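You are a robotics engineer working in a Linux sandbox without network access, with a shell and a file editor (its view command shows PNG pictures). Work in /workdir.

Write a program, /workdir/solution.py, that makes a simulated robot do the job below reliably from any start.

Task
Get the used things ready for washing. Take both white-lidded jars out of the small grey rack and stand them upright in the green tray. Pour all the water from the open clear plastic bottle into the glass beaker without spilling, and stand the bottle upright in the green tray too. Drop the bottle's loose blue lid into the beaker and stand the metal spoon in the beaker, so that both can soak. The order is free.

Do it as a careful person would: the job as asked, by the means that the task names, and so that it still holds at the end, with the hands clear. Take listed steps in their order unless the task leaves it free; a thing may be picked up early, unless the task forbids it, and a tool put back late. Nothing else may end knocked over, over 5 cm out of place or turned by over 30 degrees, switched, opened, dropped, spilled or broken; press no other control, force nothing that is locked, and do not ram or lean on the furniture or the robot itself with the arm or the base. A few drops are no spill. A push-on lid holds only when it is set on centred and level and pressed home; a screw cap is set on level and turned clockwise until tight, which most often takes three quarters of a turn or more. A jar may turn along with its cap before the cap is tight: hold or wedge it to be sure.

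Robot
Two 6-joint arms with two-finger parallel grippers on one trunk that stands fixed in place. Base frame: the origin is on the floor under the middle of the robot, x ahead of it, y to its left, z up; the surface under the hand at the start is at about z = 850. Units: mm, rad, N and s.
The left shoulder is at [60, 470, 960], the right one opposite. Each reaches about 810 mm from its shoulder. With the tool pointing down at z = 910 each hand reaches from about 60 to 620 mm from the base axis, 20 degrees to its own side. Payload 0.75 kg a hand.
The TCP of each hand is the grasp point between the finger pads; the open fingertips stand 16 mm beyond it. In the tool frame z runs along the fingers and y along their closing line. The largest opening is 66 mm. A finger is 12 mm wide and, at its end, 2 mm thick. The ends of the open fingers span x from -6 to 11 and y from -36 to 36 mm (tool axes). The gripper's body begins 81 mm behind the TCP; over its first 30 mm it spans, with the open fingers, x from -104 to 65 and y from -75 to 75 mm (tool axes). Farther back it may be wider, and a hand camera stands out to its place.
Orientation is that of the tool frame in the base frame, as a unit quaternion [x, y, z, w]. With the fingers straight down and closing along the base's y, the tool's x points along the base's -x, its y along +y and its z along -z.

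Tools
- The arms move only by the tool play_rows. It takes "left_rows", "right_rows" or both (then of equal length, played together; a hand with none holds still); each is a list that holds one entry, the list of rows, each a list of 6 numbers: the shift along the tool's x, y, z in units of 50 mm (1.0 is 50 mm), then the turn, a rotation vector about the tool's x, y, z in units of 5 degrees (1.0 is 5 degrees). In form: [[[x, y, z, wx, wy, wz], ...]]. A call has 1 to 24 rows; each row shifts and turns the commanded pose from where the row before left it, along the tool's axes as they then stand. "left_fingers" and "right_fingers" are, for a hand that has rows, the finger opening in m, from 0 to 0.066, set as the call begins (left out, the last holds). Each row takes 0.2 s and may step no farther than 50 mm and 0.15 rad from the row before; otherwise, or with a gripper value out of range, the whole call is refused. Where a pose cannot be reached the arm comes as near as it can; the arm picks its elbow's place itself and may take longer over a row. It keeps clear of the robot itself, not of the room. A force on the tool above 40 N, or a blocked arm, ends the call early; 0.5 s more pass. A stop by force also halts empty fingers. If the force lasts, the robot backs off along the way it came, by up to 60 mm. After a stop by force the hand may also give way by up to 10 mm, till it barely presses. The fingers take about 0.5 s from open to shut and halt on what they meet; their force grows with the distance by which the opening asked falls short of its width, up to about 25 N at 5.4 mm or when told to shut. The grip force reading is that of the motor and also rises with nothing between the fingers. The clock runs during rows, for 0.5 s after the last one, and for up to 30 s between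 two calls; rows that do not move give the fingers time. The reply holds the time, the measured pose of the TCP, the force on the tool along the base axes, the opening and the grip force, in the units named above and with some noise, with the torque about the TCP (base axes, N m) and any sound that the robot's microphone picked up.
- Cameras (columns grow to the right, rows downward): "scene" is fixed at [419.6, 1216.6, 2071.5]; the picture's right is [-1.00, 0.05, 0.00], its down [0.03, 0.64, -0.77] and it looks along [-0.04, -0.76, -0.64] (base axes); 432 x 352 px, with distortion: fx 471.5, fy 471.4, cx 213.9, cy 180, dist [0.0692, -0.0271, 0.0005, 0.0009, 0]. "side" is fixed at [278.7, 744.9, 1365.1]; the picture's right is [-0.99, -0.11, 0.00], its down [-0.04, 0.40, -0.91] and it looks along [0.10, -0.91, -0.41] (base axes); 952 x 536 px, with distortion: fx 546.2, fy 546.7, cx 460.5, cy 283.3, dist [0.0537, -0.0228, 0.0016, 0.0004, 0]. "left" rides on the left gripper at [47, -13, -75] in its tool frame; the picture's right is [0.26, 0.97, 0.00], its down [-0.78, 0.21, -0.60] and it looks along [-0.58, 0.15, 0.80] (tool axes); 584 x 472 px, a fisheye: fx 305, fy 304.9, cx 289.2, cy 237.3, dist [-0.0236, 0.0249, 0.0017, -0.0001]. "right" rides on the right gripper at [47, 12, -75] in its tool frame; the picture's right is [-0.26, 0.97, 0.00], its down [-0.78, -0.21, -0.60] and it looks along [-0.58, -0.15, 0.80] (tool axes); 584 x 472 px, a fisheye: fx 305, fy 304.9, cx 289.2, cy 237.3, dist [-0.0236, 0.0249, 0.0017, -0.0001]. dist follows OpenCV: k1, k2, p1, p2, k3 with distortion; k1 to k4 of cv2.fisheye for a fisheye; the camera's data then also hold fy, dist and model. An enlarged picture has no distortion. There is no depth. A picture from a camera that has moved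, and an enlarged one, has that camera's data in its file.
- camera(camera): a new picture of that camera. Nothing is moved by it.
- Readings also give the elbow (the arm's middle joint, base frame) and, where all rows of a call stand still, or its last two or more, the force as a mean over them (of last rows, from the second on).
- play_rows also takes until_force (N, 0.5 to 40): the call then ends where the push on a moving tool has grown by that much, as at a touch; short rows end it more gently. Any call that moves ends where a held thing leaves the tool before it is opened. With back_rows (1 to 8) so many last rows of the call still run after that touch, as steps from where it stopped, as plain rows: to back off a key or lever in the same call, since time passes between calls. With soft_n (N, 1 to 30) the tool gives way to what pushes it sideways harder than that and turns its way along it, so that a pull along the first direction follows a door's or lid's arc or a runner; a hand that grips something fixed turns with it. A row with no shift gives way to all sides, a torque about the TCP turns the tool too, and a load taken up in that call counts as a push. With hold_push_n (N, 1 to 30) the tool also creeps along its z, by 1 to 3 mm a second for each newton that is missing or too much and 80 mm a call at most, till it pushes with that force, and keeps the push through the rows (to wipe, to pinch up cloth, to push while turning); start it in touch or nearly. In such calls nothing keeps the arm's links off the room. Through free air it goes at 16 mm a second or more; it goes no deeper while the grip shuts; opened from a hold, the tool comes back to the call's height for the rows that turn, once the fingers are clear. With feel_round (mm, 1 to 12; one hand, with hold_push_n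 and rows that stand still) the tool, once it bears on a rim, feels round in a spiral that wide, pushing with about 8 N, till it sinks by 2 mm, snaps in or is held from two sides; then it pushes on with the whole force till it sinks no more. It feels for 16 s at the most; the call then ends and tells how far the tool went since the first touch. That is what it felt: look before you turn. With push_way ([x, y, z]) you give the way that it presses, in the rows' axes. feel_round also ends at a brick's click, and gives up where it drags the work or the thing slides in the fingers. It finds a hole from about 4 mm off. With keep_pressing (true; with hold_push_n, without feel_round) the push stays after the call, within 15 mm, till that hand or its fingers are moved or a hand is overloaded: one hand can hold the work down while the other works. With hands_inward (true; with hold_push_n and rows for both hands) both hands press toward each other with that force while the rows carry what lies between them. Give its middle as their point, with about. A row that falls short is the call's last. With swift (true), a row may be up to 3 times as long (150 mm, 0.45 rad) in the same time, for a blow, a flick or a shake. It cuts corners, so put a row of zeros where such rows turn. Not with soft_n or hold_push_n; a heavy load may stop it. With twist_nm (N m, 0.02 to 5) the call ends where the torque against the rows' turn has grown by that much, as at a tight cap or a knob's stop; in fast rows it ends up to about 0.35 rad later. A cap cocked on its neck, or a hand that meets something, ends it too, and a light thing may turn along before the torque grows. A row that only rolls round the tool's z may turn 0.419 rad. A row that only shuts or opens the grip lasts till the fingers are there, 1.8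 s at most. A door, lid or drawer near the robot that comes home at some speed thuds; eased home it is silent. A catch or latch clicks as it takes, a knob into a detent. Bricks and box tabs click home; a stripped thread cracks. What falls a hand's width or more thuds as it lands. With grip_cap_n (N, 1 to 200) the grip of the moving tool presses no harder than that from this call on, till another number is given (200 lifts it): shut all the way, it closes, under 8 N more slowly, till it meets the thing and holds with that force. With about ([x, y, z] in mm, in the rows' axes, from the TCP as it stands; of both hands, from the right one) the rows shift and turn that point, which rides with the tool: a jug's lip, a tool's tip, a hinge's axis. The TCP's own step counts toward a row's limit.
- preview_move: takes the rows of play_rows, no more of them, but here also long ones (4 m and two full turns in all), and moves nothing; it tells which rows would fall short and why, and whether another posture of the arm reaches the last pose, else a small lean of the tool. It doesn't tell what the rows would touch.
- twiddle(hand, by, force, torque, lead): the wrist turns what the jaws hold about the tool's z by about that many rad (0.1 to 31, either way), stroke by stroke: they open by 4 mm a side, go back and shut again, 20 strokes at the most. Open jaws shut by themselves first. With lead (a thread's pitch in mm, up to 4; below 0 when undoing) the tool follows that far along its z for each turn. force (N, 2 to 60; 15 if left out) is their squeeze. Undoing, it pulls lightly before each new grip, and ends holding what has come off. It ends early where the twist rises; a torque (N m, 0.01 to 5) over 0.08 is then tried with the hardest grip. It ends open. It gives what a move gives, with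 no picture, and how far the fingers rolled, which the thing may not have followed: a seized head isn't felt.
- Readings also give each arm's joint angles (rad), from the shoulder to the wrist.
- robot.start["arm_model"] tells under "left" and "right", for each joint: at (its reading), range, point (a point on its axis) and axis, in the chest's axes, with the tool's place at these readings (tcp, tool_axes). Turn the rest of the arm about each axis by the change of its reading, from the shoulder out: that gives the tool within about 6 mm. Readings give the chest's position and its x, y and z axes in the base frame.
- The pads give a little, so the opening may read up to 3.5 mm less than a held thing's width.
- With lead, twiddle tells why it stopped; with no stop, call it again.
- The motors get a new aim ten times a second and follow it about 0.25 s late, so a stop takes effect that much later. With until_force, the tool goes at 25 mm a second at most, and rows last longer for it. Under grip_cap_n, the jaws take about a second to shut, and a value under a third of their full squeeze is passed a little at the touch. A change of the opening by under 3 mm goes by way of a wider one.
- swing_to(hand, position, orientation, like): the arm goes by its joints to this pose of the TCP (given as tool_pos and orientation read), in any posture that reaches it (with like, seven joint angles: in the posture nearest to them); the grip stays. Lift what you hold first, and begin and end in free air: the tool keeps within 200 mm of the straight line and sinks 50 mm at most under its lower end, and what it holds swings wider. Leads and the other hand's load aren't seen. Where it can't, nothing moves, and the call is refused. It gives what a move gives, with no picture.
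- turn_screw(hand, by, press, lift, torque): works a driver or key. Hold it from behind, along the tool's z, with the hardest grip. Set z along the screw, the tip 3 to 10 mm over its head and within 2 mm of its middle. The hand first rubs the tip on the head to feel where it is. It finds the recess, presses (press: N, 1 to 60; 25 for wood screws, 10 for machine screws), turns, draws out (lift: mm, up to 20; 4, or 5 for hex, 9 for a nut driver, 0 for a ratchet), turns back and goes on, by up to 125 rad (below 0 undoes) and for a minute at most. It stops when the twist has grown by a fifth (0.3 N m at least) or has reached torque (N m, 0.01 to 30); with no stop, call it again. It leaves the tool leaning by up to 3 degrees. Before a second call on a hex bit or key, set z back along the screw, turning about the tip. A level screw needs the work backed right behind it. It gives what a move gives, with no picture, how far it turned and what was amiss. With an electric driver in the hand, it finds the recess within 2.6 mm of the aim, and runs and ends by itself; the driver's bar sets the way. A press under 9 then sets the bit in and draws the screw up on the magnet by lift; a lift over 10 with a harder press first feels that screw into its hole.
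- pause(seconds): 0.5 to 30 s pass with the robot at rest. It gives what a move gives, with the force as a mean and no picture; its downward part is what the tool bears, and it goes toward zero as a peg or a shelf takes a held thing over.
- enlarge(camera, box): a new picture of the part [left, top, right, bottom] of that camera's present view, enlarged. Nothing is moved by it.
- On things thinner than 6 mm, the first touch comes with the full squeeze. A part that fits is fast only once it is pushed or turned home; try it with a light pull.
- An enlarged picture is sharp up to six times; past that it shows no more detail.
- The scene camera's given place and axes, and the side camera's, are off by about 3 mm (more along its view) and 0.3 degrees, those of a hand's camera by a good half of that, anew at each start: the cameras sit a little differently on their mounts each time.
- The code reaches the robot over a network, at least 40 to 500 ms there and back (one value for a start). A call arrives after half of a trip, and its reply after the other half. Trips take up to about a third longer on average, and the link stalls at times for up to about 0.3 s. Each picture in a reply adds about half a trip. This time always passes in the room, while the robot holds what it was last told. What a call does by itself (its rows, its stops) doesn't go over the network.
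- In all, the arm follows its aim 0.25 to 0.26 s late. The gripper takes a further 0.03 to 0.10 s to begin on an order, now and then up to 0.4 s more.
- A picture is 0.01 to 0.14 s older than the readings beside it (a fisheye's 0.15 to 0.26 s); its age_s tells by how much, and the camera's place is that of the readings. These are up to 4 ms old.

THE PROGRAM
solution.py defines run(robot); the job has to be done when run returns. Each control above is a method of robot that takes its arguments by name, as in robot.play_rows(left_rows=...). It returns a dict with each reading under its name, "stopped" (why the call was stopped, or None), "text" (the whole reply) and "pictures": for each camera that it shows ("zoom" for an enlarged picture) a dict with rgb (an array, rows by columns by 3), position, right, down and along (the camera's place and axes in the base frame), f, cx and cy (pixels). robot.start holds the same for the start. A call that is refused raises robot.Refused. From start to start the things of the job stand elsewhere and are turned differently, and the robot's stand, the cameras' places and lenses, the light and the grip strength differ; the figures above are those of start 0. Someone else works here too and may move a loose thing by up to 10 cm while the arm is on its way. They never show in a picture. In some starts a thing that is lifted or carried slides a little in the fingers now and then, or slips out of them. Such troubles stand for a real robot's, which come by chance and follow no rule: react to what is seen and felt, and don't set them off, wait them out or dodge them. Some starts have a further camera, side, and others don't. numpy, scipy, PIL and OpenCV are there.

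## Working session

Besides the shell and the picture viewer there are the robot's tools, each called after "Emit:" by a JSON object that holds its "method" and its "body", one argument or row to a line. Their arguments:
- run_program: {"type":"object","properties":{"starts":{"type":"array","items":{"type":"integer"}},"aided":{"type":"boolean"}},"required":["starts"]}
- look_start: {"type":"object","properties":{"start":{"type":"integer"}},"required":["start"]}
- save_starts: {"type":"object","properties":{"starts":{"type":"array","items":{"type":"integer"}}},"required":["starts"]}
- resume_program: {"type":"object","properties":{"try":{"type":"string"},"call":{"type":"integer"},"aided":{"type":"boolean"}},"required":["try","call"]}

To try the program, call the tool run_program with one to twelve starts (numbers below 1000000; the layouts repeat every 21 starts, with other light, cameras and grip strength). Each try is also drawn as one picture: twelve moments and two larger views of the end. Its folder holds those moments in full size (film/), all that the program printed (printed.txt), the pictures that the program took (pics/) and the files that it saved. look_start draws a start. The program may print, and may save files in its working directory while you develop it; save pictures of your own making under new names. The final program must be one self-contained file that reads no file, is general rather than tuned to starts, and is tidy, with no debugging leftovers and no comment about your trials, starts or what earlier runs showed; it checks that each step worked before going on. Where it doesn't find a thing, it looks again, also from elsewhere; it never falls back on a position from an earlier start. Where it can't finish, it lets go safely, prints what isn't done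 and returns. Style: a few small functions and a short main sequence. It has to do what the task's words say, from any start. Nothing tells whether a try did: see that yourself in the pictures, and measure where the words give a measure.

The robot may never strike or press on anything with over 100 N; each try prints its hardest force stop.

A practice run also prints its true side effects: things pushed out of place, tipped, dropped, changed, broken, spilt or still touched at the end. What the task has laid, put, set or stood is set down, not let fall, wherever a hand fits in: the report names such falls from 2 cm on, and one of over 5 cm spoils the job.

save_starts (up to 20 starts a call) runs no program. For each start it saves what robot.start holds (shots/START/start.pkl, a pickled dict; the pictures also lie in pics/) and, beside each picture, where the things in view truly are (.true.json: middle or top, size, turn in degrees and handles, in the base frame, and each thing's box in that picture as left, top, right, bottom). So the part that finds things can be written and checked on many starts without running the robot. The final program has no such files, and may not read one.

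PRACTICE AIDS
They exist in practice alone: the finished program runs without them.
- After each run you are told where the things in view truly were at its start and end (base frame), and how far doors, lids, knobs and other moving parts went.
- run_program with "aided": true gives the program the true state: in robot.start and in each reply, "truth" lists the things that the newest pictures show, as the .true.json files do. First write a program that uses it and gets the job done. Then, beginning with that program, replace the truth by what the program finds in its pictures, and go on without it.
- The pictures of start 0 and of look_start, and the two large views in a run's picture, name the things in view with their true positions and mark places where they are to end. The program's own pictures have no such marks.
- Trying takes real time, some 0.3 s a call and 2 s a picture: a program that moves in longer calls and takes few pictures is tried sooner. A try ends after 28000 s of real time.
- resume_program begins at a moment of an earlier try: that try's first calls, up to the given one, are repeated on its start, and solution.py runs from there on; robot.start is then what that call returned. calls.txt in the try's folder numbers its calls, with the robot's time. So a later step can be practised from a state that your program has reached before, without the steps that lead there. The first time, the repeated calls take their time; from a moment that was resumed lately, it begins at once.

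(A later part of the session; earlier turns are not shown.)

```bash
cd /workdir/dev && cat p3_things.py
```

```text
# ------------------------------------------------------------------------------------ things

def strokes(*lines):
    """Points every few millimetres on the lines, and points just ahead of them."""
    lines = [np.array(line, float) for line in lines]
    points = np.vstack([(line[1:] + line[:-1]) / 2 for line in lines])
    steps = np.vstack([np.diff(line, axis=0) for line in lines])
    return points, points + 0.3 * steps / length(steps)[:, None]


def ring(radius, height, count, span=360, centre=(0, 0), squash=1.0):
    """A level arc; x points to the camera, so that a half ring is the near one."""
    angles = np.linspace(-span / 2, span / 2, count + 1) * DEG
    radius /= np.cos(span * DEG / count / 2)
    return np.c_[centre[0] + radius * np.cos(angles), centre[1] + squash * radius * np.sin(angles),
                 np.full(count + 1, height)]


def sides(start, end, count):
    """A line and its mirror image."""
    line = np.linspace(start, end, count + 1)
    return line, line * [1, -1, 1]


def border(long, wide, height, count, corner):
    """The straight parts of a rounded rectangle."""
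    return (*sides((corner - long, wide, height), (long - corner, wide, height), count * 3 // 2),
            *(np.linspace((x, corner - wide, height), (x, wide - corner, height), count + 1) for x in (-long, long)))


class Kind:
    """What a thing looks like and how much room it takes. Its origin is the middle of its foot."""

    def __init__(self, size, lines, headings=0, wall=None, skin=None, tint=None, enough=0.4):
        self.size = np.array(size, float)      # half length, half width, height
        self.outline = strokes(*lines)
        self.headings = headings               # through how many degrees it looks different
        self.wall = wall                       # how thick its wall is, if things go into it
        self.skin, self.tint = skin, tint      # points on it, and a test of their colour
        self.enough = enough                   # the match at which it counts as seen
        self.middle = self.outline[0].mean(0) * Z
        angles = np.arange(8) * np.pi / 4
        rim = np.c_[np.cos(angles), np.sin(angles), np.zeros(8)]
        self.hull = np.vstack([rim, rim + Z / 2, rim + Z]) * self.size


FLANKS = [ring(16.3, 94, 8), *sides((0, 25.3, 4), (0, 25.3, 68), 12), *sides((-3, 24, 73), (-3, 17, 84), 3)]
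BOTTLE = Kind((25.5, 25.5, 94), [*FLANKS, ring(25, 1.5, 12, 170), ring(24, 38, 16)], enough=0.3)
EMPTY_BOTTLE = Kind(BOTTLE.size, [*FLANKS, ring(24.7, 1.5, 20)], enough=0.3)
BEAKER = Kind((36, 36, 95), [ring(34.7, 94, 36), ring(33.5, 1, 6, 150), *sides((0, 33.7, 4), (0, 33.7, 88), 9)],
              wall=3)
JAR = Kind((18.3, 18.3, 52), [ring(17.7, 51.5, 24), ring(18, 43, 8, 160), *sides((0, 16.7, 18), (0, 17.2, 50), 4)],
           skin=ring(10, 52, 5), tint=lambda r, g, b: (r > 0.72 * g) & (r > 0.7 * b) & (g > 110))
LID = Kind((19, 19, 11), [ring(18.6, 10.6, 20), ring(19, 0.5, 10, 170)],
           skin=ring(11, 11, 5), tint=lambda r, g, b: (b > 1.3 * r) & (b > 1.15 * g))
SPOON = Kind((70, 15, 14), [ring(23, 8, 26, 320, (47.6, 0), 0.6), *sides((-66, 4.2, 2), (-45, 4, 3.5), 3),
                            *sides((-45, 4, 3.5), (20, 1.5, 14), 8)], 360, enough=0.45)
TRAY = Kind((105, 70, 25), border(104, 69, 24.5, 8, 14), 180, wall=7,
            skin=grid((-80, -40, 0, 40, 80), (-45, 0, 45), [20]), tint=lambda r, g, b: (g > 1.2 * r) & (g > b))
RACK = Kind((66, 43, 13), [*border(66.3, 43, 12.6, 4, 6),
                           *(ring(18, 12.6, 6, 360, centre) for centre in grid((-40, 0, 40), (-19, 19)))], 180,
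            skin=grid((-58, -20, 20, 58), (-38, 0, 38), [13]), tint=lambda r, g, b: r + g + b < 500, enough=0.35)
WATER = Kind((33, 33, 0), [ring(32.5, 0, 24)])
HANDLE = Kind((4, 4, 135), sides((0, 2, 60), (0, 4, 132), 10), enough=0.5)


class Thing:
    """A thing of the job. Its pose is None while it is not known, and while it is held."""

    def __init__(self, name, kind, pose=None):
        self.name, self.kind, self.pose = name, kind, pose
        self.mark, self.done = None, False

    def moved(self, earlier):
        """How far any part of it is from where it would be in the earlier pose."""
        return length(placed(self.pose, self.kind.hull) - placed(earlier, self.kind.hull)).max()

    def margin(self, points):
        """How far the points lie inside its outline, seen from above."""
        corner = 6 if self.kind.headings else self.kind.size[0]
        flat = np.abs((points - origin(self.pose)) @ self.pose[:3, :2]) - self.kind.size[:2] + corner
        return corner - length(np.maximum(flat, 0)) - np.minimum(flat.max(-1), 0)

    def distance(self, points):
        """How far the points are from it; negative inside."""
        inside = self.margin(points)
        side = np.maximum(-inside, inside - self.kind.wall) if self.kind.wall else -inside
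        above = points[..., 2] - self.pose[2, 3] - self.kind.size[2]
        return np.hypot(np.maximum(side, 0), np.maximum(above, 0)) + np.minimum(np.maximum(side, above), 0)


def fit(view, kind, poses_at, spans, step, weigh=None):
    """The best pose and its match, coarse to fine. poses_at makes poses of values within the spans (mm)."""
    values = grid(*[np.linspace(-span, span, int(np.ceil(span / step)) * 2 + 1) for span in spans])
    around = grid(*[(-1, 0, 1) if span else [0] for span in spans])
    for keep in (150, 30, 8, 3, 1):
        poses = poses_at(values)
        scores = view.match(kind, view.facing(kind, poses), max(0.6 * step, 0.5))
        best = np.argsort(-scores * (weigh(values, poses) if weigh else 1))[:keep]
        step /= 2
        values = np.unique((values[best, None] + step * around).reshape(-1, len(spans)).round(4), axis=0)
    return poses[best[0]], scores[best[0]]


def search(view, kind, guess, reach, depth=0.0, swivel=np.pi, others=()):
    """The pose within reach of the guess, and clear of the others, where such a thing fits best, and its match.

    It is looked for at the guess's height or, with a depth, that far along the line of sight too.
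    """
    sight = origin(guess - view.frame) + kind.middle
    axes = attitude(bearing(sight), -np.arcsin(sight[2] / length(sight)))[:3, :3].T * [[1], [1], [3]] if depth else np.eye(3)
    lever = kind.size[0] / 1.6

    def clear(_, poses):
        return np.prod([other.distance(origin(poses) + kind.middle) > kind.size[1] - 8 for other in others], 0)

    return fit(view, kind, lambda v: shift(v[:, :3] @ axes) @ guess @ turn(Z, v[:, 3] / lever),
               [*np.broadcast_to(reach, 2), depth / 3, min(swivel, kind.headings * DEG / 2) * lever],
               np.clip(np.max(reach) / 6, 2.0, 5.0 if kind.headings else 3.0), clear)
```

```bash
cd /workdir/dev && cat p4_arm.py
```

```text
# -------------------------------------------------------------------------------------- arms

UPPER_ARM, FOREARM, TOOL = np.array([59.6, 0.0, 300.0]), 300.0, 199.8
# Spread of an arm's errors: joint zeros, sag, tilt and shift of its foot, place of its camera.
ERROR_SPREAD = np.r_[DEG * np.array([1.5, 1.2, 1.2, 4, 1.5, 3, 0.6, 0.6, 1.2, 1.2]), 8, 8, 6, 1.5, 1.5, 2]
# By how much a joint's aim has to lead it against friction, going down and going up.
FRICTION = np.array([[-0.003, -0.030, -0.011, -0.005, -0.008, -0.005],
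                     [0.003, 0.009, 0.007, 0.005, 0.003, 0.007]])


def block(*spans):
    return grid(*[np.linspace(low, high, int((high - low) / 26) + 2) for low, high in spans])


def fingers(opening):
    """Points on each of the two fingers, in the tool frame."""
    tip, root = grid((-6, 0, 7), (0, 2), [16]), grid((-26, 0, 26), (0, 28), [-55])
    finger = np.linspace(tip, root, 6).reshape(-1, 3) + opening / 2 * Y
    return finger, finger * [1, -1, 1]


# The rest of the hand: the fingers' rail, the motors, the camera, and the bracket across from it.
HAND = np.vstack([block((-24, 24), (-75, 75), (-102, -81)), block((-40, 20), (-25, 25), (-180, -110)),
                  block((40, 64), (-22, 22), (-102, -76)), block((-112, -62), (-21, 21), (-148, -100))])


class Arm:
    """One arm. Joint angles are those that its motors read, poses are where the hand truly is."""

    def __init__(self, robot, name):
        model = robot.start["arm_model"][name]
        self.robot, self.name = robot, name
        self.shoulder = np.add(model["point"][1], robot.start["chest position"])
        self.mirror = np.sign(model["axis"][0][2])
        self.limits = np.delete(model["range"], 2, 0).T
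        self.errors = np.zeros(len(ERROR_SPREAD))
        self.extra_friction = np.zeros((2, 6))
        self.sightings = []
        self.held = self.grip = None       # what the hand holds, and the hand's pose in that thing's frame
        self.read(robot.start)
        self.aim = self.joints
        self.camera = robot.start["pictures"][name]
        self.mount = inverse(self.links(self.joints)[1]) @ camera_frame(self.camera)

    def read(self, reply):
        self.joints = np.delete(reply[f"{self.name}_joint angles"], 2)
        self.width, self.squeeze = reply[f"{self.name}_width"], reply[f"{self.name}_finger_force"]

    def links(self, q):
        """Poses of the elbow and of the tool for an arm without errors."""
        m = self.mirror
        elbow = (shift(self.shoulder) @ turn(Z, m * q[..., 0]) @ turn(Y, q[..., 1])
                 @ shift(UPPER_ARM) @ turn(Y, q[..., 2]))
        wrist = turn(Z, m * q[..., 3]) @ turn(Y, q[..., 4]) @ turn(Z, m * q[..., 5])
        return elbow, elbow @ shift(FOREARM * Z) @ wrist @ shift(TOOL * Z)

    @staticmethod
    def load(q):
        """Gravity's torque on the shoulder and on the elbow, about 1 at a usual reach."""
        lean = q[..., 1] + q[..., 2]
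        elbow = np.sin(lean) + 0.23 * np.sin(lean + q[..., 4] * np.cos(q[..., 3]))
        return np.stack([0.86 * np.sin(q[..., 1] + 0.2) + 0.6 * elbow, elbow], -1)

    def offsets(self, q, errors):
        sag = np.zeros(np.shape(q))
        sag[..., 1:3] = self.load(q) * errors[6:8]
        return errors[:6] + sag

    def foot(self, errors):
        return shift(self.shoulder + errors[10:13]) @ turn(np.r_[errors[8:10], 0]) @ shift(-self.shoulder)

    def pose(self, q=None, errors=None):
        q = self.joints if q is None else q
        errors = self.errors if errors is None else errors
        return self.foot(errors) @ self.links(q + self.offsets(q, errors))[1]

    def camera_pose(self, q, errors):
        return self.pose(q, errors) @ shift(errors[13:16]) @ self.mount

    def calibrated(self):
        """Whether its camera has seen enough of the things, from two postures at least."""
        return len(self.sightings) >= 5 and len({tuple(sighting[0]) for sighting in self.sightings}) >= 2

    def cargo(self):
        return placed(inverse(self.grip), self.held.kind.hull)

    def body(self, q, opening):
        """Points on the hand and along the forearm, and how thick the arm is round them."""
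        hand = np.vstack([*fingers(opening), HAND])
        forearm = placed(self.links(q)[0], np.outer([300, 250, 200, 150], Z))
        return np.concatenate([placed(self.pose(q), hand), forearm], -2), np.r_[np.zeros(len(hand)), [45] * 4]

    def strain(self, q):
        """What each series of joint angles costs; infinite if the arm cannot go through it."""
        room = np.minimum(q - self.limits[0], self.limits[1] - q).min(-1)
        elbow, wrist = q[..., 2], np.abs(q[..., 4])
        cost = (30 * np.maximum(0.35 - room, 0) ** 2 + 6 * np.maximum(1.1 - elbow, 0) ** 2
                + 10 * np.maximum(0.6 - wrist, 0) ** 2 + 0.2 * q[..., 3] ** 2 + 0.05 * q[..., 5] ** 2)
        smooth = (np.abs(np.diff(q, axis=-2)) < 0.6).all((-1, -2))
        return np.where(((room > 0.08) & (elbow > 0.55) & (wrist > 0.2)).all(-1) & smooth, cost.max(-1), np.inf)

    def lean(self, poses):
        """By how much a bottle of water in this hand leans, at each pose of the hand."""
        if not (self.held and self.held.kind is BOTTLE):
            return np.zeros(poses.shape[:-2])
        return np.arccos(np.minimum((poses @ inverse(self.grip))[..., 2, 2], 1))

    def view(self, without_cargo=True):
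        """The hand camera's last view, seen from the tool frame, without what the fingers hide."""
        camera = self.camera
        view = View(camera, layers(camera["rgb"]))
        rows, columns = np.indices(view.clear.shape[:2])
        view.clear[np.hypot(columns - camera["cx"], rows - camera["cy"]) > 1.04 * camera["f"]] = 0
        view.frame = self.mount
        for finger in fingers(self.width - 3):
            view.hide(np.vstack([finger + X, finger[-6:] * [1, 1.2, 1.45]]))
        if self.held and without_cargo:
            view.hide(self.cargo())
        return view

    def follow_slide(self):
        """Correct the grip if the held thing has clearly slid or turned between the pads."""
        def slid(values):
            return shift(values * [1, 0, 1]) @ turn(Y, values[:, 1] / 60) @ inverse(self.grip)

        view, kind = self.view(without_cargo=False), self.held.kind
        pose, score = fit(view, kind, slid, (16, 20, 16), 2.0, lambda values, _: 1 - length(values) / 150)
        if score > max(fit(view, kind, slid, (2, 2, 2), 1.0)[1] + 0.07, kind.enough + 0.03):
            trace('  slid', score, origin(pose - inverse(self.grip)), rotation_vector(pose @ self.grip) / DEG)
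            self.grip = inverse(pose)

    def picture(self):
        self.read(self.robot.pause(seconds=0.5))
        self.camera = self.robot.camera(camera=self.name)["pictures"][self.name]
        if self.held and self.held.kind in (BOTTLE, EMPTY_BOTTLE):
            self.follow_slide()
        view = self.view()
        view.frame = self.camera_pose(self.joints, self.errors)
        return view

    def solve(self, pose, flip):
        """Joint angles for the pose, with the wrist bent down (flip 1) or up (-1); NaN if too far."""
        pose = inverse(self.foot(self.errors)) @ pose
        wrist = origin(pose) - TOOL * pose[..., :3, 2] - self.shoulder
        upper, crank = length(UPPER_ARM), np.arctan2(UPPER_ARM[0], UPPER_ARM[2])
        cosine = (length(wrist) ** 2 - upper ** 2 - FOREARM ** 2) / (2 * upper * FOREARM)
        bend = np.arccos(np.where(np.abs(cosine) < 1, cosine, np.nan))
        lean = (np.arctan2(length(wrist[..., :2]), wrist[..., 2])
                - np.arctan2(FOREARM * np.sin(bend), upper + FOREARM * np.cos(bend)))
        rest = turn(Y, -lean - bend) @ turn(Z, -bearing(wrist)) @ pose
        q = np.stack([self.mirror * bearing(wrist), lean - crank, bend + crank,
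                      self.mirror * np.arctan2(flip * rest[..., 1, 2], flip * rest[..., 0, 2]),
                      flip * np.arccos(np.clip(rest[..., 2, 2], -1, 1)),
                      self.mirror * np.arctan2(flip * rest[..., 2, 1], -flip * rest[..., 2, 0])], -1)
        return wrap(q - self.offsets(q, self.errors))

    def friction(self, q):
        lead = FRICTION.copy()
        lead[0, 1] *= max(self.load(q)[0], 0.3)
        return lead + self.extra_friction

    def timed(self, path, speed):
        """One set of joint angles for each row, starting and ending softly."""
        tools = self.links(path)[1]
        steps = inverse(tools[:-1]) @ tools[1:]
        rows = np.max([length(origin(steps)) / 32, length(rotation_vector(steps)) / 0.1,
                       np.abs(np.diff(path, axis=0)).max(1) / 0.14], 0) / speed
        rows = np.r_[0, np.cumsum(rows)]
        count = int(rows[-1]) + 3
        pace = np.cumsum(np.minimum(np.minimum(np.arange(count), np.arange(count)[::-1]) + 1, 3))
        return np.stack([np.interp(pace / pace[-1] * rows[-1], rows, joint) for joint in path.T], -1)

    def play(self, aims, opening=None):
        """Command the joint angles row by row; returns why the robot stopped, if it did."""
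        options = {} if opening is None else {f"{self.name}_fingers": opening / 1000}
        for first in range(0, len(aims), 24):
            part = aims[first:first + 24]
            tools = self.links(np.vstack([self.aim, part]))[1]
            steps = inverse(tools[:-1]) @ tools[1:]
            rows = np.hstack([origin(steps) / 50, rotation_vector(steps) / (5 * DEG)])
            reply = self.robot.play_rows(**{f"{self.name}_rows": [rows.tolist()]}, **options)
            self.read(reply)
            self.aim = self.joints if reply["stopped"] else part[-1]
            if reply["stopped"]:
                return reply["stopped"]
        return None

    def follow(self, path, speed=1.0, opening=None):
        """Go through the joint angles, with each joint's aim leading it by its friction."""
        start, way = self.joints, np.zeros(6, int)
        lead, last, aims = self.aim - start, start, []
        wanted = lead.copy()
        path = self.timed(np.vstack([start, path]), speed)
        for q in np.vstack([path, path[-1]]):
            moving = np.abs(q - last) > 0.002
            way = np.where(moving, np.sign(q - last), way)
            last = np.where(moving, q, last)
            down, up = self.friction(q)
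            wanted = np.where(way > 0, up, np.where(way < 0, down, wanted))
            lead = lead + np.clip(wanted - lead, -0.015, 0.015)
            aims.append(q + lead)
        stopped = self.play(np.array(aims), opening)
        if not stopped:
            miss = np.clip(path[-1] - self.joints, -0.01, 0.01)
            self.extra_friction += 0.7 * miss * [way < 0, way > 0]
        return stopped

    def settle(self, q):
        """Correct what friction has left of the way to the joint angles."""
        for _ in range(2):
            if length(origin(self.pose(q) - self.pose())) > 3:
                self.follow(q[None])

    def anchor(self):
        """Command the present aim as an absolute pose, since rows only add to the last command."""
        tool = self.links(self.aim)[1]
        self.read(self.robot.swing_to(hand=self.name, position=origin(tool).tolist(),
                                      orientation=Rotation.from_matrix(tool[:3, :3]).as_quat().tolist(),
                                      like=np.insert(self.aim, 2, 0).tolist()))

    def relax(self):
        """Stop pressing on whatever the hand has met."""
        self.play(self.joints[None])

    def open(self, opening):
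        self.play(self.aim[None], opening)
```

```bash
cd /workdir/dev && cat p5_map.py p6_moves.py
```

```text
# --------------------------------------------------------------------------------------- map

# The fixed equipment, as boxes from the rack's place: control panel, cell, crucibles, mixer, dispenser.
EQUIPMENT = np.array([[[177, -730, 120], [400, -475, 290]], [[150, -705, 140], [400, -605, 270]],
                      [[310, -2000, 0], [900, 2000, 900]], [[240, -2000, 0], [900, -440, 900]],
                      [[240, 140, 0], [900, 2000, 900]], [[75, -725, 0], [155, -595, 45]],
                      [[-55, -1100, 0], [400, -790, 170]], [[110, 170, 0], [400, 480, 230]]], float)
STAND = np.array([[[-2000, -2000, 0], [2000, 2000, BENCH - 8]], [[-2000, -2000, 0], [190, 2000, BENCH + 45]]])


class Map:
    """Where the things are. Each place at which a thing has stood is a mark for calibrating the arms."""

    def __init__(self, robot):
        self.robot, self.arms = robot, [Arm(robot, "left"), Arm(robot, "right")]
        self.things = [Thing("tray", TRAY), Thing("rack", RACK), Thing("beaker", BEAKER), Thing("lid", LID),
                       Thing("first jar", JAR), Thing("second jar", JAR), Thing("bottle", BOTTLE), Thing("spoon", SPOON)]
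        self.tray, self.rack, self.beaker, self.lid, *self.jars, self.bottle, self.spoon = self.things
        self.boxes, self.view = STAND, None
        self.marks = np.zeros((0, 3))      # the middles of the things, as first given
        self.spreads = np.zeros(0)         # how far off these may be
        self.fixes = np.zeros((0, 2))      # by how many spreads they were found to be off

    def standing(self, *but):
        return [thing for thing in self.things if thing.pose is not None and thing not in but]

    def holder(self, thing):
        return next((arm for arm in self.arms if arm.held is thing), None)

    def gaps(self, points, thickness, *but):
        """For each obstacle, how near the points (... x n x 3) come to it."""
        x, y, z = np.ascontiguousarray(np.moveaxis(points, -1, 0), np.float32)
        boxes = [np.maximum.reduce([abs(v - (a + b) / 2) - (b - a) / 2 for v, a, b in zip((x, y, z), *box.tolist())])
                 for box in self.boxes]
        return (np.stack(boxes + [thing.distance(points) for thing in self.standing(*but)], -2) - thickness).min(-1)

    def put(self, thing, pose, spread):
        thing.pose = shift(origin(pose)) @ turn(Z, bearing(pose[:3, 0]) if thing.kind.headings else 0)
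        thing.mark = len(self.marks)
        self.marks = np.vstack([self.marks, origin(pose) + thing.kind.middle])
        self.spreads = np.r_[self.spreads, spread]
        self.fixes = np.vstack([self.fixes, [0, 0]])
        if thing is self.rack and len(self.boxes) == len(STAND):
            self.boxes = np.vstack([STAND, EQUIPMENT + origin(pose)])

    def places(self, fixes):
        return self.marks + np.c_[fixes * self.spreads[:, None], np.zeros(len(fixes))]

    def grounded(self, thing, pose, view):
        """The pose, moved to stand on what is under it: along the line of sight if that is steep."""
        ray = origin(pose - view.frame) + thing.kind.middle
        holders = [holder for holder in self.standing(thing) if holder in (self.tray, self.rack)]
        rise = BENCH + 4 * any(holder.margin(origin(pose)) > 10 for holder in holders) - pose[2, 3]
        return shift([*ray[:2] * rise * ray[2] / (ray[2] ** 2 + 0.1 * ray @ ray), rise]) @ pose

    def seek(self, thing, view, centre, reach, spread):
        """Search the view widely for the thing, and put it where it is found."""
        pose, score = search(view, thing.kind, shift([*centre[:2], BENCH + 2]), reach, others=self.standing(thing))
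        trace('  seek', thing, score, pose, view)
        if score > thing.kind.enough + 0.05:
            self.put(thing, self.grounded(thing, pose, view), spread)
        return score > thing.kind.enough + 0.05

    def survey(self):
        """Look with the scene camera for the things whose places are not known."""
        view = scene_view(self.robot, grid(*WORK_AREA.T, [BENCH, BENCH + 100]), 1.0)
        for thing in self.things:
            if thing.pose is None and not thing.done and not self.holder(thing):
                self.seek(thing, view, WORK_AREA.mean(0), (WORK_AREA[1] - WORK_AREA[0]) / 2, 1.5)

    def glance(self, thing):
        """How far from its place the scene camera sees the thing; NaN if it does not see it near there."""
        reach = 110 + thing.kind.size[0]
        view = scene_view(self.robot, origin(thing.pose) + grid((-reach, reach), (-reach, reach), (0, 100)), 1.0)
        pose, score = search(view, thing.kind, thing.pose, 110, others=self.standing(thing))
        trace('  seek', thing, score, pose, view)
        return length(origin(pose - thing.pose)) if score > thing.kind.enough else np.nan

    def adjust(self):
        """Fit the arms' errors and the marks to all that the hand cameras have seen."""
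        arms = [arm for arm in self.arms if arm.sightings]
        if not arms:
            return
        tables = [[np.array(column) for column in zip(*arm.sightings)] for arm in arms]
        split = len(arms) * len(ERROR_SPREAD)

        def misses(x):
            places, out = self.places(x[split:].reshape(-1, 2)), [x]
            for arm, errors, (q, mark, seen, weight) in zip(arms, x[:split].reshape(len(arms), -1), tables):
                camera = arm.camera_pose(q, errors * ERROR_SPREAD)
                out.append(((placed(inverse(camera), places[mark, None]) - seen[:, None]) @ weight).ravel())
            return np.concatenate(out)

        x = np.concatenate([arm.errors / ERROR_SPREAD for arm in arms] + [self.fixes.ravel()])
        x = least_squares(misses, x, loss="soft_l1", f_scale=1.5, ftol=1e-3, max_nfev=15).x
        for arm, errors in zip(arms, x[:split].reshape(len(arms), -1)):
            arm.errors = errors * ERROR_SPREAD
        self.fixes = x[split:].reshape(-1, 2)
        for thing in self.standing():
            place = self.places(self.fixes)[thing.mark] - thing.kind.middle
            thing.pose = shift(place - origin(thing.pose)) @ thing.pose

    def in_sight(self, view):
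        return [thing for thing in self.standing()
                if view.away(thing.pose) < 520 and view.shown(thing.kind, thing.pose) > 0.6]

    def calibrate(self, arm, view):
        """Measure the things that are where they should be; returns their poses in the camera's frame."""
        seen = {}
        for thing in self.in_sight(view):
            away = view.away(thing.pose)
            pose, score = search(view, thing.kind, thing.pose, 4 + 0.015 * away, 0.05 * away, 4 * DEG)
            trace('  see', thing, score, pose, view)
            if score > thing.kind.enough:
                seen[thing] = inverse(view.frame) @ pose
                middle = placed(seen[thing], thing.kind.middle[None])[0]
                along = np.outer(middle, middle) / (middle @ middle)
                weight = ((np.eye(3) - along) / (0.5 + 0.003 * away)
                          + along / (away * (0.004 + 0.0015 * away / thing.kind.size[1])))
                arm.sightings.append((arm.joints, thing.mark, middle, weight))
        self.adjust()
        view.frame = arm.camera_pose(arm.joints, arm.errors)
        return seen

    def look(self, arm):
        """Look with the arm's camera, improve its calibration, follow what has moved; returns the things seen."""
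        view = self.view = arm.picture()
        if not arm.calibrated():
            earlier = list(arm.sightings)
            view.align(self.standing(), 1.5 * DEG, 6)
            view.align(self.standing(), 0.5 * DEG, 3)
            self.calibrate(arm, view)
            arm.sightings = earlier
        seen = self.calibrate(arm, view)
        if not arm.calibrated():
            return list(seen)
        for thing, local in seen.items():
            pose, away = self.grounded(thing, view.frame @ local, view), view.away(thing.pose)
            if away < 300 and length(origin(pose - thing.pose)) > 2 + 0.015 * away:
                self.put(thing, pose, 4)
            elif away < 300 and thing.kind.headings:
                thing.pose = shift(origin(thing.pose)) @ turn(Z, bearing(pose[:3, 0]))
        missing = [thing for thing in self.in_sight(view) if thing not in seen and view.away(thing.pose) < 380]
        return list(seen) + [thing for thing in missing if self.seek(thing, view, origin(thing.pose), 115, 4)]


# ------------------------------------------------------------------------------------- moves

OPEN = 66.0
HEADINGS = np.arange(0, 360, 12) * DEG


class Move:
    """A series of poses of a hand, the posture in which its arm takes them, and what that costs."""

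    def __init__(self, arm, poses=None, flip=1, cost=np.inf):
        self.arm, self.poses, self.flip, self.cost = arm, poses, flip, cost

    def path(self):
        path = np.nan if self.poses is None else self.arm.solve(self.poses, self.flip)
        if np.isnan(path).any():
            raise Failed(f"the {self.arm.name} arm does not get there")
        return path


def crowding(gaps):
    """What it costs to come this near to the obstacles."""
    return np.where(gaps.min(-1) > 2, (np.maximum(25 - gaps, 0) ** 2).sum(-1) / 80, np.inf)


def choose(world, arm, moves, opening, ignore=(), cost=0.0):
    """The best of the moves (n x k poses of the hand) by posture, clearance and the given cost."""
    paths = np.array([arm.solve(moves, 1), arm.solve(moves, -1)])
    strains = arm.strain(paths) + 0.15 * np.nan_to_num(length(paths[:, :, 0] - arm.joints))
    best, flips, costs = Move(arm), strains.argmin(0), strains.min(0) + cost
    for batch in np.array_split(np.argsort(costs), len(costs) // 12 + 1):
        batch = batch[costs[batch] < best.cost - 0.5]
        if not len(batch):
            break
        total = costs[batch] + crowding(world.gaps(*arm.body(paths[flips[batch], batch], opening), *ignore).min(1))
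        if total.min() < best.cost:
            index = batch[np.argmin(total)]
            best = Move(arm, moves[index], 1 - 2 * flips[index], total.min())
    return best


def holds(arm, thing):
    width = 2 * thing.kind.size[1]
    return arm.squeeze > 5 and (1 < arm.width < 14 if thing.kind is SPOON else width - 9 < arm.width < width + 4)


def go(arm, path, speed=1.0, opening=None):
    stopped = arm.follow(path, speed, opening)
    if arm.held and not holds(arm, arm.held):
        raise Failed(f"the {arm.held.name} slipped out of the fingers")
    if stopped:
        raise Failed(f"the {arm.name} arm was stopped ({stopped})")


def travel(world, arm, goal):
    """Go to the joint angles by the joints, rising and drawing in as far as it takes to keep clear."""
    ways = []
    for rise, draw in grid((0, 0.12, 0.25, 0.4, 0.6), (0, 0.7, 1.4)):
        detour = rise * np.array([0, -1, draw, 0, 0, 0])
        corners = np.clip([arm.joints, arm.joints + detour, goal + detour, goal], *arm.limits)
        ways.append(np.vstack([np.linspace(corners[i], corners[i + 1], count) for i, count in enumerate((5, 36, 5))]))
    ways = np.array(ways)
    tools, gaps = arm.pose(ways), world.gaps(*arm.body(ways, arm.width))
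    lean = arm.lean(tools).max(1)
    costs = length(np.diff(origin(tools), axis=1)).sum(1) / 200 + np.where(lean < 50 * DEG, 15 * lean ** 2, np.inf)
    if arm.held:
        gaps = np.minimum(gaps, world.gaps(placed(tools, arm.cargo()), 0))
    nearest = np.minimum(gaps[:, 0], gaps[:, -1])
    costs += crowding(gaps.min(1) + np.maximum(5 - nearest, 0))
    if costs.min() == np.inf:
        raise Failed(f"the {arm.name} arm has no clear way")
    go(arm, ways[np.argmin(costs)], 0.8 if arm.held else 1.0)


def park(world, arm):
    """Move the hand out to its own side, where it hides nothing."""
    side = np.sign(arm.shoulder[1])
    pose = shift(arm.shoulder + [15, side * 340, 190]) @ attitude(side * np.pi / 2, (50 if arm.held else 90) * DEG)
    if length(origin(arm.pose() - pose)) > 40:
        travel(world, arm, arm.solve(pose, 1))
        arm.anchor()


def take_over(world, arm):
    for other in world.arms:
        if other is not arm:
            park(world, other)


def look_at(world, arm, point, pitch, things=()):
    """Look at the point from about this pitch, with the things in sight; returns the things seen."""
    tilts, asides = np.arange(25, 111, 12) * DEG, np.linspace(-0.6, 0.6, 5)
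    heading, tilt, aside, back = grid(HEADINGS, tilts, asides, (130, 190, 260)).T
    poses = shift(point) @ attitude(heading, tilt) @ shift(-back[:, None] * (Z - 0.25 * X + np.outer(aside, Y)))
    view = arm.view()
    hidden = sum(1 - view.shown(thing.kind, inverse(poses) @ thing.pose) for thing in things)
    cost = ((tilt - pitch) / 0.2) ** 2 + np.abs(back - 190) / 100 + np.abs(aside) + 8 * hidden
    move = choose(world, arm, poses[:, None], arm.width, cost=np.where(arm.lean(poses) < 32 * DEG, cost, np.inf))
    if move.cost == np.inf:
        return []
    take_over(world, arm)
    travel(world, arm, move.path()[0])
    return world.look(arm)


def prepare(world, arm):
    """Calibrate the arm by looking at the things nearest to it, steeply and slantwise."""
    things = sorted(world.standing(), key=lambda thing: length(origin(thing.pose) - arm.shoulder))
    for group, pitch in ((things[:4], 85), (things[1:6], 55), (things[:3], 65), (things[2:], 75)):
        if group and not arm.calibrated():
            look_at(world, arm, np.mean([origin(thing.pose) for thing in group], 0), pitch * DEG, group)


def approaches(poses, grip):
    """For each pose of a thing: the hand faces its middle, comes along its fingers to the grip, and lifts it."""
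    hands = (poses @ grip)[:, None]
    facing = poses[:, None] @ shift(-grip[0, 3] * X) @ grip @ shift(-90 * Z)
    return np.concatenate([facing, hands @ shift(np.outer([-60, -30, 0], Z)), shift(np.outer([20, 45], Z)) @ hands], 1)


def deliveries(poses, grip):
    """For each pose of a thing: the hand lowers it there in two steps, and draws back along its fingers."""
    return approaches(poses, grip)[:, ::-1]


def spun(poses):
    """Each pose of a round thing at every heading."""
    return (shift(origin(poses)).reshape(-1, 1, 4, 4) @ turn(Z, HEADINGS)).reshape(-1, 4, 4)
```

```bash
cd /workdir/dev && cat p7_job.py debug.py
```

```text
# ------------------------------------------------------------------------------ pick and place

def gripped_at(point, pitches, tips=False, rolls=(0,)):
    """Poses of a hand that has the point between its pads, or its fingertips down at it."""
    return [shift(np.add(point, 7 * np.cos(pitch) * tips * Z)) @ attitude(0, pitch, roll) @ shift(-16 * tips * Z)
            for pitch, roll in grid(pitches, rolls) * DEG]


GRIPS = {JAR: gripped_at((0, 0, 46), (28, 40, 52, 66, 80)),
         BOTTLE: gripped_at((0, 0, 42), (25, 32, 40)) + gripped_at((0, 0, 52), [20]),
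         LID: gripped_at((0, 0, 0), (90, 75, 60), tips=True),
         SPOON: gripped_at((-34, 0, -2), (45, 58, 70, 82), tips=True, rolls=(0, 180))
         + gripped_at((-46, 0, -2), (78, 90), tips=True, rolls=(0, 180))}
GRIPS[EMPTY_BOTTLE] = GRIPS[BOTTLE]
HAND_OVER = 12.0        # what it costs to pass a thing on by way of the bench


def nearest_arm(world, point):
    return min(world.arms, key=lambda arm: length(arm.shoulder - point))


def locate(world, thing):
    """Find the thing if its place is not known: with the scene camera, then with the hands."""
    if thing.pose is None:
        take_over(world, None)
        world.survey()
    for point in grid((370, 560), (190, 10, -170, -350), [BENCH]):
        if thing.pose is None:
            arm = nearest_arm(world, point)
            prepare(world, arm)
            look_at(world, arm, point, 70 * DEG)
            world.seek(thing, world.view, point, 130, 4)
    if thing.pose is None:
        raise Failed(f"the {thing.name} is not to be seen")


def confirm(world, arm, thing, pitch=62 * DEG):
    """See with this hand where the thing is now, or else find it afresh."""
    locate(world, thing)
    if thing not in look_at(world, arm, origin(thing.pose) + thing.kind.middle, pitch, [thing]):
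        thing.pose = None
        locate(world, thing)


def ways_to_take(world, thing):
    """Each arm's best approach for each grip, with that grip. The spoon turns as askew fingers shut."""
    if world.holder(thing):
        return [(Move(world.holder(thing), cost=0), world.holder(thing).grip)]
    poses, cost = spun(thing.pose), 0
    if thing.kind is SPOON:
        skews = np.array([0, -12, 12]) * DEG
        poses, cost = thing.pose @ shift(-40 * X) @ turn(Z, skews) @ shift(40 * X), 12 * np.abs(skews)
    ways = [(choose(world, arm, approaches(poses, grip), OPEN, [thing], cost), grip)
            for arm in world.arms for grip in GRIPS[thing.kind]]
    return sorted(ways, key=lambda way: way[0].cost)


def plan_pick(world, thing, later):
    """The approach and the grip that cost least, together with what is to be done with the thing later."""
    least, best = np.inf, None
    for move, grip in ways_to_take(world, thing):
        cost = move.cost + later(move.arm, grip) if move.cost < least else np.inf
        if cost < least:
            least, best = cost, (move, grip)
    if not best:
        raise Failed(f"there is no way to take the {thing.name}")
    trace('plan', thing, least, *best)
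    return best


def grasp(thing, move, grip):
    """Make the approach, shut the fingers on the thing and lift it."""
    arm, path = move.arm, move.path()
    go(arm, path[:4], 0.5, 36 if thing.kind is SPOON else min(2 * thing.kind.size[1] + 24, OPEN))
    trace('reach', thing, arm, path[3])
    if thing.kind in (LID, SPOON):
        arm.relax()
    else:
        arm.settle(path[3])
    arm.open(0)
    trace('grasp', thing, arm, path[3])
    thing.pose = None
    if not holds(arm, thing):
        arm.open(OPEN)
        go(arm, path[2::-1], 0.5)
        raise Failed(f"the fingers missed the {thing.name}")
    arm.held, arm.grip = thing, grip
    go(arm, path[4:], 0.4)


def pick(world, thing, later):
    """Take the thing up, once it has been seen in its place from close by; returns the arm that holds it."""
    for _ in range(5):
        if not world.holder(thing):
            locate(world, thing)
            prepare(world, plan_pick(world, thing, later)[0].arm)
            locate(world, thing)
            (move, grip), planned = plan_pick(world, thing, later), thing.pose
            take_over(world, move.arm)
            travel(world, move.arm, move.path()[0])
            if thing not in world.look(move.arm):
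                confirm(world, move.arm, thing, 80 * DEG)
            if thing.moved(planned) < 12:
                move.poses = thing.pose @ inverse(planned) @ move.poses
                travel(world, move.arm, move.path()[0])
                grasp(thing, move, grip)
        if world.holder(thing):
            return world.holder(thing)
    raise Failed(f"the {thing.name} is not where it is seen from afar")


def carry(world, arm, target, plan):
    """Bring what the hand holds to the start of the planned move; plan again if it slides or the target moves."""
    confirm(world, arm, target)
    for tries in range(4):
        move, grip, planned = plan(arm, arm.grip), arm.grip, target.pose
        travel(world, arm, move.path()[0])
        world.look(arm)
        if not tries and world.glance(target) > 10:
            confirm(world, arm, target)
        elif arm.grip is grip and target.moved(planned) < 7:
            return move
    raise Failed(f"the {arm.held.name} or the {target.name} does not stay in place")


def release(move):
    """Lower what the hand holds by the move, let go of it and draw back."""
    arm, path = move.arm, move.path()
    go(arm, path[:3], 0.33)
    trace({'lid': 'drop', 'spoon': 'dip'}.get(arm.held.name, 'stand'), arm.held, arm, path[2])
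    arm.relax()
    arm.held = None
    arm.open(min(arm.width + 18, OPEN))
    go(arm, path[3:], 0.45)
    arm.open(OPEN)


def plan_stand(world, arm, grip, thing, spots, cost=0.0):
    """The best way to stand the thing on one of the spots, pressing it down a little."""
    cost = cost + crowding(world.gaps(spots[:, None] + thing.kind.hull, 8, thing, world.tray)[:, 1:])
    free = cost < np.inf
    if not free.any():
        return Move(arm)
    moves = deliveries(spun(shift(spots[free] - 4 * Z)), grip)
    return choose(world, arm, moves, 2 * thing.kind.size[1] + 14, [thing], np.repeat(cost[free], len(HEADINGS)))


def plan_bench(world, arm):
    """The best way to stand what the arm holds on the open bench, in good reach of the other arm."""
    spots = grid(np.arange(330, 540, 35), np.arange(-280, 290, 35), [BENCH])
    if world.tray.pose is not None:
        spots = spots[world.tray.margin(spots) < -60]
    cost = np.abs(length(spots - arm.shoulder * [1, -1, 1]) - 520) / 40
    return plan_stand(world, arm, arm.grip, arm.held, spots, cost)


def stand(world, move):
    """Set what the hand holds down by the move, and see that it stands."""
    arm, thing = move.arm, move.arm.held
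    release(move)
    world.put(thing, shift(4 * Z) @ move.poses[2] @ inverse(arm.grip), 4)
    if thing not in world.look(arm):
        confirm(world, arm, thing, 80 * DEG)


def put_aside(world, arm):
    """Set down on the bench what the hand still holds."""
    if arm.held:
        move = plan_bench(world, arm)
        travel(world, arm, move.path()[0])
        stand(world, move)


# -------------------------------------------------------------------------------------- tray

def tray_spots(world, thing, count):
    long, wide = TRAY.size[:2] - TRAY.wall - thing.kind.size[0] - 14
    return placed(world.tray.pose, grid(np.linspace(-long, long, 2 * count - 1), np.linspace(-wide, wide, count), [4]))


def allot(world, first):
    """The spot, in the tray's frame, where the first thing leaves the best room for those that follow."""
    choices = []
    for thing in [first] + [jar for jar in world.standing(first) if jar.kind is JAR and not jar.done]:
        ways, options = ways_to_take(world, thing), []
        for spot in tray_spots(world, thing, 3):
            cost, move = min(((min(take.cost, HAND_OVER), plan_stand(world, take.arm, grip, thing, spot[None]))
                              for take, grip in ways), key=lambda pair: pair[0] + pair[1].cost)
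            hand = move.arm.body(move.path(), OPEN - 14)[0].reshape(-1, 3) if move.cost < np.inf else spot
            options.append((min(cost + move.cost, 50), Thing(thing.name, thing.kind, shift(spot)),
                            np.vstack([hand, spot + thing.kind.hull * 1.4])))
        choices.append(options)

    def total(choice):
        return sum(option[0] for option in choice) + sum(
            min(crowding(one[1].distance(other[2]).min(keepdims=True)), 50) for one, other in combinations(choice, 2))

    return origin(inverse(world.tray.pose) @ min(product(*choices), key=total)[0][1].pose)


def plan_tray(world, arm, grip, thing, spot):
    """The best way to stand the thing in the tray, near its allotted spot."""
    spots = tray_spots(world, thing, 5)
    return plan_stand(world, arm, grip, thing, spots, length(spots - placed(world.tray.pose, spot[None])) / 4)


def in_tray(world, thing):
    locate(world, world.tray)
    if not world.holder(thing):
        locate(world, thing)
        thing.done = world.tray.margin(origin(thing.pose)) > thing.kind.size[0]
    return thing.done


def stand_in_tray(world, thing):
    """Stand the thing in the tray; the other arm takes it over from the bench if that one reaches better."""
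    def plan(arm, grip):
        move = plan_tray(world, arm, grip, thing, spot)
        trace('tray', move.cost, spot)
        return move if move.cost < patience else plan_bench(world, arm)

    for patience in (HAND_OVER, 3 * HAND_OVER, 100):
        if in_tray(world, thing):
            return
        spot = allot(world, thing)
        arm = pick(world, thing, lambda arm, grip: min(plan_tray(world, arm, grip, thing, spot).cost, patience))
        stand(world, carry(world, arm, world.tray, plan))
    if not in_tray(world, thing):
        raise Failed(f"no arm gets the {thing.name} to the tray")


def check_in_tray(world, thing):
    """See that the thing still stands in the tray, and stand it there again if not."""
    take_over(world, None)
    if thing.done and not world.glance(thing) < 10:
        thing.done = False
        confirm(world, nearest_arm(world, origin(thing.pose)), thing, 80 * DEG)
        stand_in_tray(world, thing)


# ------------------------------------------------------------------------------------ beaker

LIP = np.array([16.3, 0, 94])
TILTS = np.linspace(0, 135, 19)
LIP_OVER_RIM = np.interp(TILTS, (0, 30, 45, 60, 75, 90, 110), (115, 92, 66, 46, 32, 24, 20))


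def check_beaker(world, arm, what, test):
    """Look into the beaker till the test, given the view and the beaker's pose, finds what should be in it."""
    for pitch in (80, 62, 95):
        confirm(world, arm, world.beaker, pitch * DEG)
        if test(world.view, world.beaker.pose):
            return
    raise Failed(f"the {what} is not seen in the beaker")


def water_risen(view, beaker):
    surface = fit(view, WATER, lambda values: beaker @ shift(values + 42 * Z), (1, 1, 26), 2.0)[0]
    trace('  water', surface[2, 3] - BENCH)
    return surface[2, 3] > BENCH + 40


def lid_afloat(view, beaker):
    trace('  lid', fit(view, LID, lambda values: beaker @ shift(values + 26 * Z), (14, 14, 24), 3.0)[1])
    return fit(view, LID, lambda values: beaker @ shift(values + 26 * Z), (14, 14, 24), 3.0)[1] > 0.25


def handle_rises(view, beaker):
    def leaning(values):
        return beaker @ shift(values[:, :2] @ [X, Y]) @ turn(values[:, 2:] @ [X, Y] / 100)

    trace('  handle', fit(view, HANDLE, leaning, (16, 16, 35, 35), 4.0)[1])
    return fit(view, HANDLE, leaning, (16, 16, 35, 35), 4.0)[1] > HANDLE.enough


def plan_pour(world, arm, grip):
    """The best way to tip the bottle over the beaker, with its lip just inside the near rim."""
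    way, spin = grid(HEADINGS, np.array([-90, -75, -60, -45, 45, 60, 75, 90]) * DEG).T[..., None]
    lips = shift(np.outer(LIP_OVER_RIM + BEAKER.size[2], Z) - 10 * X) @ turn(Y, TILTS * DEG) @ shift(-LIP)
    return choose(world, arm, world.beaker.pose @ turn(Z, way) @ lips @ turn(Z, spin) @ grip, 51, [world.bottle])


def pour(world, bottle):
    """Empty the bottle into the beaker, in one go so that no water runs down its side."""
    for thing in (world.tray, world.beaker, bottle):
        if not world.holder(thing):
            locate(world, thing)
    spot = allot(world, bottle)
    arm = pick(world, bottle, lambda arm, grip: plan_pour(world, arm, grip).cost
               + min(plan_tray(world, arm, grip, bottle, spot).cost, HAND_OVER))
    path = carry(world, arm, world.beaker, partial(plan_pour, world)).path()
    go(arm, path[TILTS < 65], 0.7)
    trace('pour', bottle, arm, path[8])
    go(arm, path[TILTS > 65], 0.6)
    world.robot.pause(seconds=3)
    trace('pour', bottle, arm, path[18])
    go(arm, path[::-1], 0.8)
    bottle.kind = EMPTY_BOTTLE
    check_beaker(world, arm, "poured water", water_risen)


def plan_drop(world, arm, grip):
    """The best way to hold the lid just over the beaker's mouth."""
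    moves = deliveries(spun(shift((BEAKER.size[2] + 4) * Z) @ world.beaker.pose), grip)
    return choose(world, arm, moves, 54, [world.lid])


def plan_dip(world, arm, grip):
    """The best way to lower the spoon, bowl first, to the bottom of the beaker, and to draw back from it."""
    heading, lean = grid(HEADINGS, np.array([-10, 0, 10]) * DEG).T
    spoons = world.beaker.pose @ shift(56 * Z) @ turn(Z, heading) @ turn(Y, np.pi / 2 + lean) @ shift([-25, 0, -7])
    down = spoons[:, None] @ shift(np.outer([-115, -55, 0], X)) @ grip
    moves = np.concatenate([down, down[:, -1:] @ shift(np.outer([-35, -70], Z))], 1)
    return choose(world, arm, moves, 24, [world.spoon], 3 * np.abs(lean))


def put_in_beaker(world, thing, plan):
    locate(world, world.beaker)
    arm = pick(world, thing, lambda arm, grip: plan(world, arm, grip).cost)
    release(carry(world, arm, world.beaker, partial(plan, world)))
    return arm


def drop_in_beaker(world, lid):
    check_beaker(world, put_in_beaker(world, lid, plan_drop), "lid", lid_afloat)
    lid.done = True


def stand_in_beaker(world, spoon):
    arm = put_in_beaker(world, spoon, plan_dip)
    world.boxes = np.vstack([world.boxes, [origin(world.beaker.pose) + [[-50, -50, 0], [50, 50, 150]]]])
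    check_beaker(world, arm, "spoon", handle_rises)
    spoon.done = True


# --------------------------------------------------------------------------------------- job

def recover(world):
    """After a mishap: forget what has left the fingers, and lift the hands off the bench."""
    for arm in world.arms:
        if not (arm.held and holds(arm, arm.held)):
            arm.held = None
            arm.open(OPEN)
        if arm.pose()[2, 3] < BENCH + 130:
            arm.follow(arm.joints[None] - [0, 0.17, 0, 0, 0, 0], 0.5)


def succeeds(world, step, thing):
    """Do a step, and try again after a mishap."""
    for _ in range(4):
        try:
            step(world, thing)
            return True
        except (Failed, world.robot.Refused) as error:
            print(f"Trouble: {error}")
            trace('trouble')
            recover(world)
    return False


def attempt(world, task, step, thing):
    if not succeeds(world, step, thing):
        print(f"Not done: {task}")
        for arm in world.arms:
            succeeds(world, put_aside, arm)


def run(robot):
    world = Map(robot)
    trace('world', world)
    for arm in world.arms:
        arm.anchor()
    for thing in world.things:
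        attempt(world, f"find the {thing.name}", locate, thing)
    attempt(world, "pour the water into the beaker", pour, world.bottle)
    for thing in (world.bottle, *world.jars):
        attempt(world, f"stand the {thing.name} in the tray", stand_in_tray, thing)
    attempt(world, "drop the lid into the beaker", drop_in_beaker, world.lid)
    attempt(world, "stand the spoon in the beaker", stand_in_beaker, world.spoon)
    for thing in (world.bottle, *world.jars):
        attempt(world, f"keep the {thing.name} in the tray", check_in_tray, thing)
    attempt(world, "move the hands clear", take_over, None)


# ---- practice only
import pickle, time, traceback
np.set_printoptions(suppress=True, linewidth=250, precision=1)
LOG = dict(events=[], calls=[]); DBG = {}
TN = {'tray': ['jar tray'], 'beaker': ['lab beaker'], 'lid': ['water bottle lid'], 'bottle': ['rinse water bottle'], 'spoon': ['powder spoon'],
      'first jar': ['slurry jar', 'sample jar'], 'second jar': ['slurry jar', 'sample jar']}
TRUE = {}
def note(*a):
    LOG.setdefault('lines', []).append('%5.1f ' % DBG.get('t', 0) + ' '.join(str(x) for x in a))
class Rec:
    def __init__(self, robot): self._r = robot; self.start = robot.start; self.Refused = robot.Refused; LOG['start'] = robot.start
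    def __getattr__(self, name):
        def call(**k):
            r = getattr(self._r, name)(**k); DBG['t'] = r.get('t', DBG.get('t')); DBG['n'] = DBG.get('n', 0) + 1
            LOG['calls'].append((name, k, r))
            if 't' in r: DBG['last'] = r
            if r.get('stopped'): note('STOP call', DBG['n'], name, r['stopped'])
            for line in r['text'].split('\n'):
                if 'sound' in line.lower() or 'heard' in line.lower(): note('SOUND', line[:200])
            for t in r.get('truth') or []:
                if t['name'] in sum(TN.values(), []) and t.get('centre', t.get('top'))[0] < 720:
                    c = np.array(t.get('centre', t.get('top')))
                    if t['name'] in TRUE and length((c - TRUE[t['name']][0])[:2]) > 2.5 and c[2] < 905: note('  TRUE moved call', DBG['n'], t['name'], TRUE[t['name']][0], '->', c, 'tilt', t.get('tilt'))
                    TRUE[t['name']] = c, t
            W = DBG.get('world')
            for arm in (W.arms if W and 't' in r else []):
                if arm.held:
                    q = np.delete(r[arm.name + '_joint angles'], 2); P = arm.pose(q) @ inverse(arm.grip); mid = placed(P, np.array([[0, 0, {'spoon': 7, 'lid': 5.5, 'bottle': 47}.get(arm.held.name, 24)]]))[0]
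                    xs = [x for x in r.get('truth') or [] if x['name'] in TN[arm.held.name] and x['centre'][0] < 720]
                    if xs:
                        x = min(xs, key=lambda x: length(x['centre'] - mid)); d = (x['centre'] - DBG.get('off', 0) - mid) @ arm.pose(q)[:3, :3]; dt = x.get('tilt', 0) - np.arccos(P[2, 2].clip(-1, 1)) / DEG
                        old = DBG.get('inhand')
                        if old is None or old[0] is not arm.held or length(d - old[1]) > 4 or abs(dt - old[2]) > 5:
                            note('     in hand', arm.held.name, 'call', DBG['n'], d, 'tilt off %.0f' % dt, 'w', r[arm.name + '_width'], 'z', x['centre'][2]); DBG['inhand'] = arm.held, d, dt
            return r
        return call
def trace(tag, *a):
    W = DBG.get('world')
    if tag == 'world': DBG['world'] = a[0]
    elif tag in ('  see', '  seek') and a[1] > -9:
        t, sc, P, view = a
        off = '' if t.pose is None else 'lat %.1f dep %.1f' % (length(np.cross(origin(P - view.frame), origin(t.pose - view.frame))) / view.away(P), view.away(P) - view.away(t.pose))
        note(tag, t.name, '%.2f' % sc, 'd%.0f' % view.away(P), off, origin(P) if tag == '  seek' else '')
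        LOG['events'].append((tag, DBG['n'], t.name, sc, P, view.frame.copy()))
    elif tag == 'plan':
        t, cost, m, g = a; note('plan', t.name, m.arm.name, 'cost %.1f' % cost, 'pitch %.0f' % (np.arcsin(-g[2, 2]) / DEG), 'h %.0f' % g[2, 3], 'flip', m.flip)
    elif tag in ('reach', 'grasp', 'stand', 'pour', 'drop', 'dip'):
        t, arm, q = a; E = inverse(arm.pose(q)) @ arm.pose()
        note(tag, t.name, 'call', DBG['n'], 'at', origin(arm.pose(q)), 'miss', origin(arm.pose() - arm.pose(q)), 'rot %.1f' % (length(rotation_vector(E)) / DEG), 'w', arm.width, 'F', DBG['last'][arm.name + '_contact_force'], 'q', q)
        LOG['events'].append((tag, DBG['n'], t.name, arm.name, arm.pose(), arm.grip))
        if tag != 'reach' and SHOTS and 'side' in W.robot.start['pictures']:
            cam = W.robot.start['pictures']['side']; c = to_pixels(cam, placed(inverse(camera_frame(cam)), origin(arm.pose())[None] - 30 * Z))[0]
            h = 150 * cam['f'] / length(origin(arm.pose()) - cam['position']); c = np.clip(c, [h * 1.4, h * 0.8], np.array(cam['rgb'].shape[1::-1]) - [h * 1.4 + 1, h * 0.8 + 1])
            r = W.robot.enlarge(camera='side', box=[int(v) for v in (c[0] - h * 1.4, c[1] - h * 0.8, c[0] + h * 1.4, c[1] + h * 0.8)])
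            LOG['events'].append(('shot', DBG['n'], tag + ' ' + t.name))
    else: note(tag, *a)
_look = Map.look
def look(self, arm, *a, **k):
    note('look', arm.name, 'call', DBG['n'] + 2, origin(arm.pose()), 'held', arm.held and arm.held.name)
    out = _look(self, arm, *a, **k)
    LOG['events'].append(('look', DBG['n'], arm.name, self.view.frame.copy(), {t.name: t.pose for t in self.things}, arm.held and arm.held.name, arm.grip, [t.name for t in out]))
    offs = [TRUE[TN[t.name][0]][0][:2] - origin(t.pose)[:2] for t in self.standing() if t.name in ('tray', 'beaker', 'lid', 'bottle', 'spoon') and TN[t.name][0] in TRUE]
    if offs: DBG['off'] = np.r_[np.median(offs, 0), 0]
    note('  errors', arm.errors[:10] / DEG, arm.errors[10:])
    return out
Map.look = look
_run = run
_print = print
def print(*a): note('PRINT', *a); _print('%.0f' % DBG.get('t', 0), *a)
def run(robot):
    t0 = time.time()
    try: _run(Rec(robot))
    except Exception: _print(traceback.format_exc())
    _print('robot time %.0f, real %.0f, calls %d' % (DBG.get('t', 0), time.time() - t0, DBG['n']))
    open('trace.txt', 'w').write('\n'.join(LOG.get('lines', [])))
    pickle.dump(LOG, open('log.pkl', 'wb'))
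```

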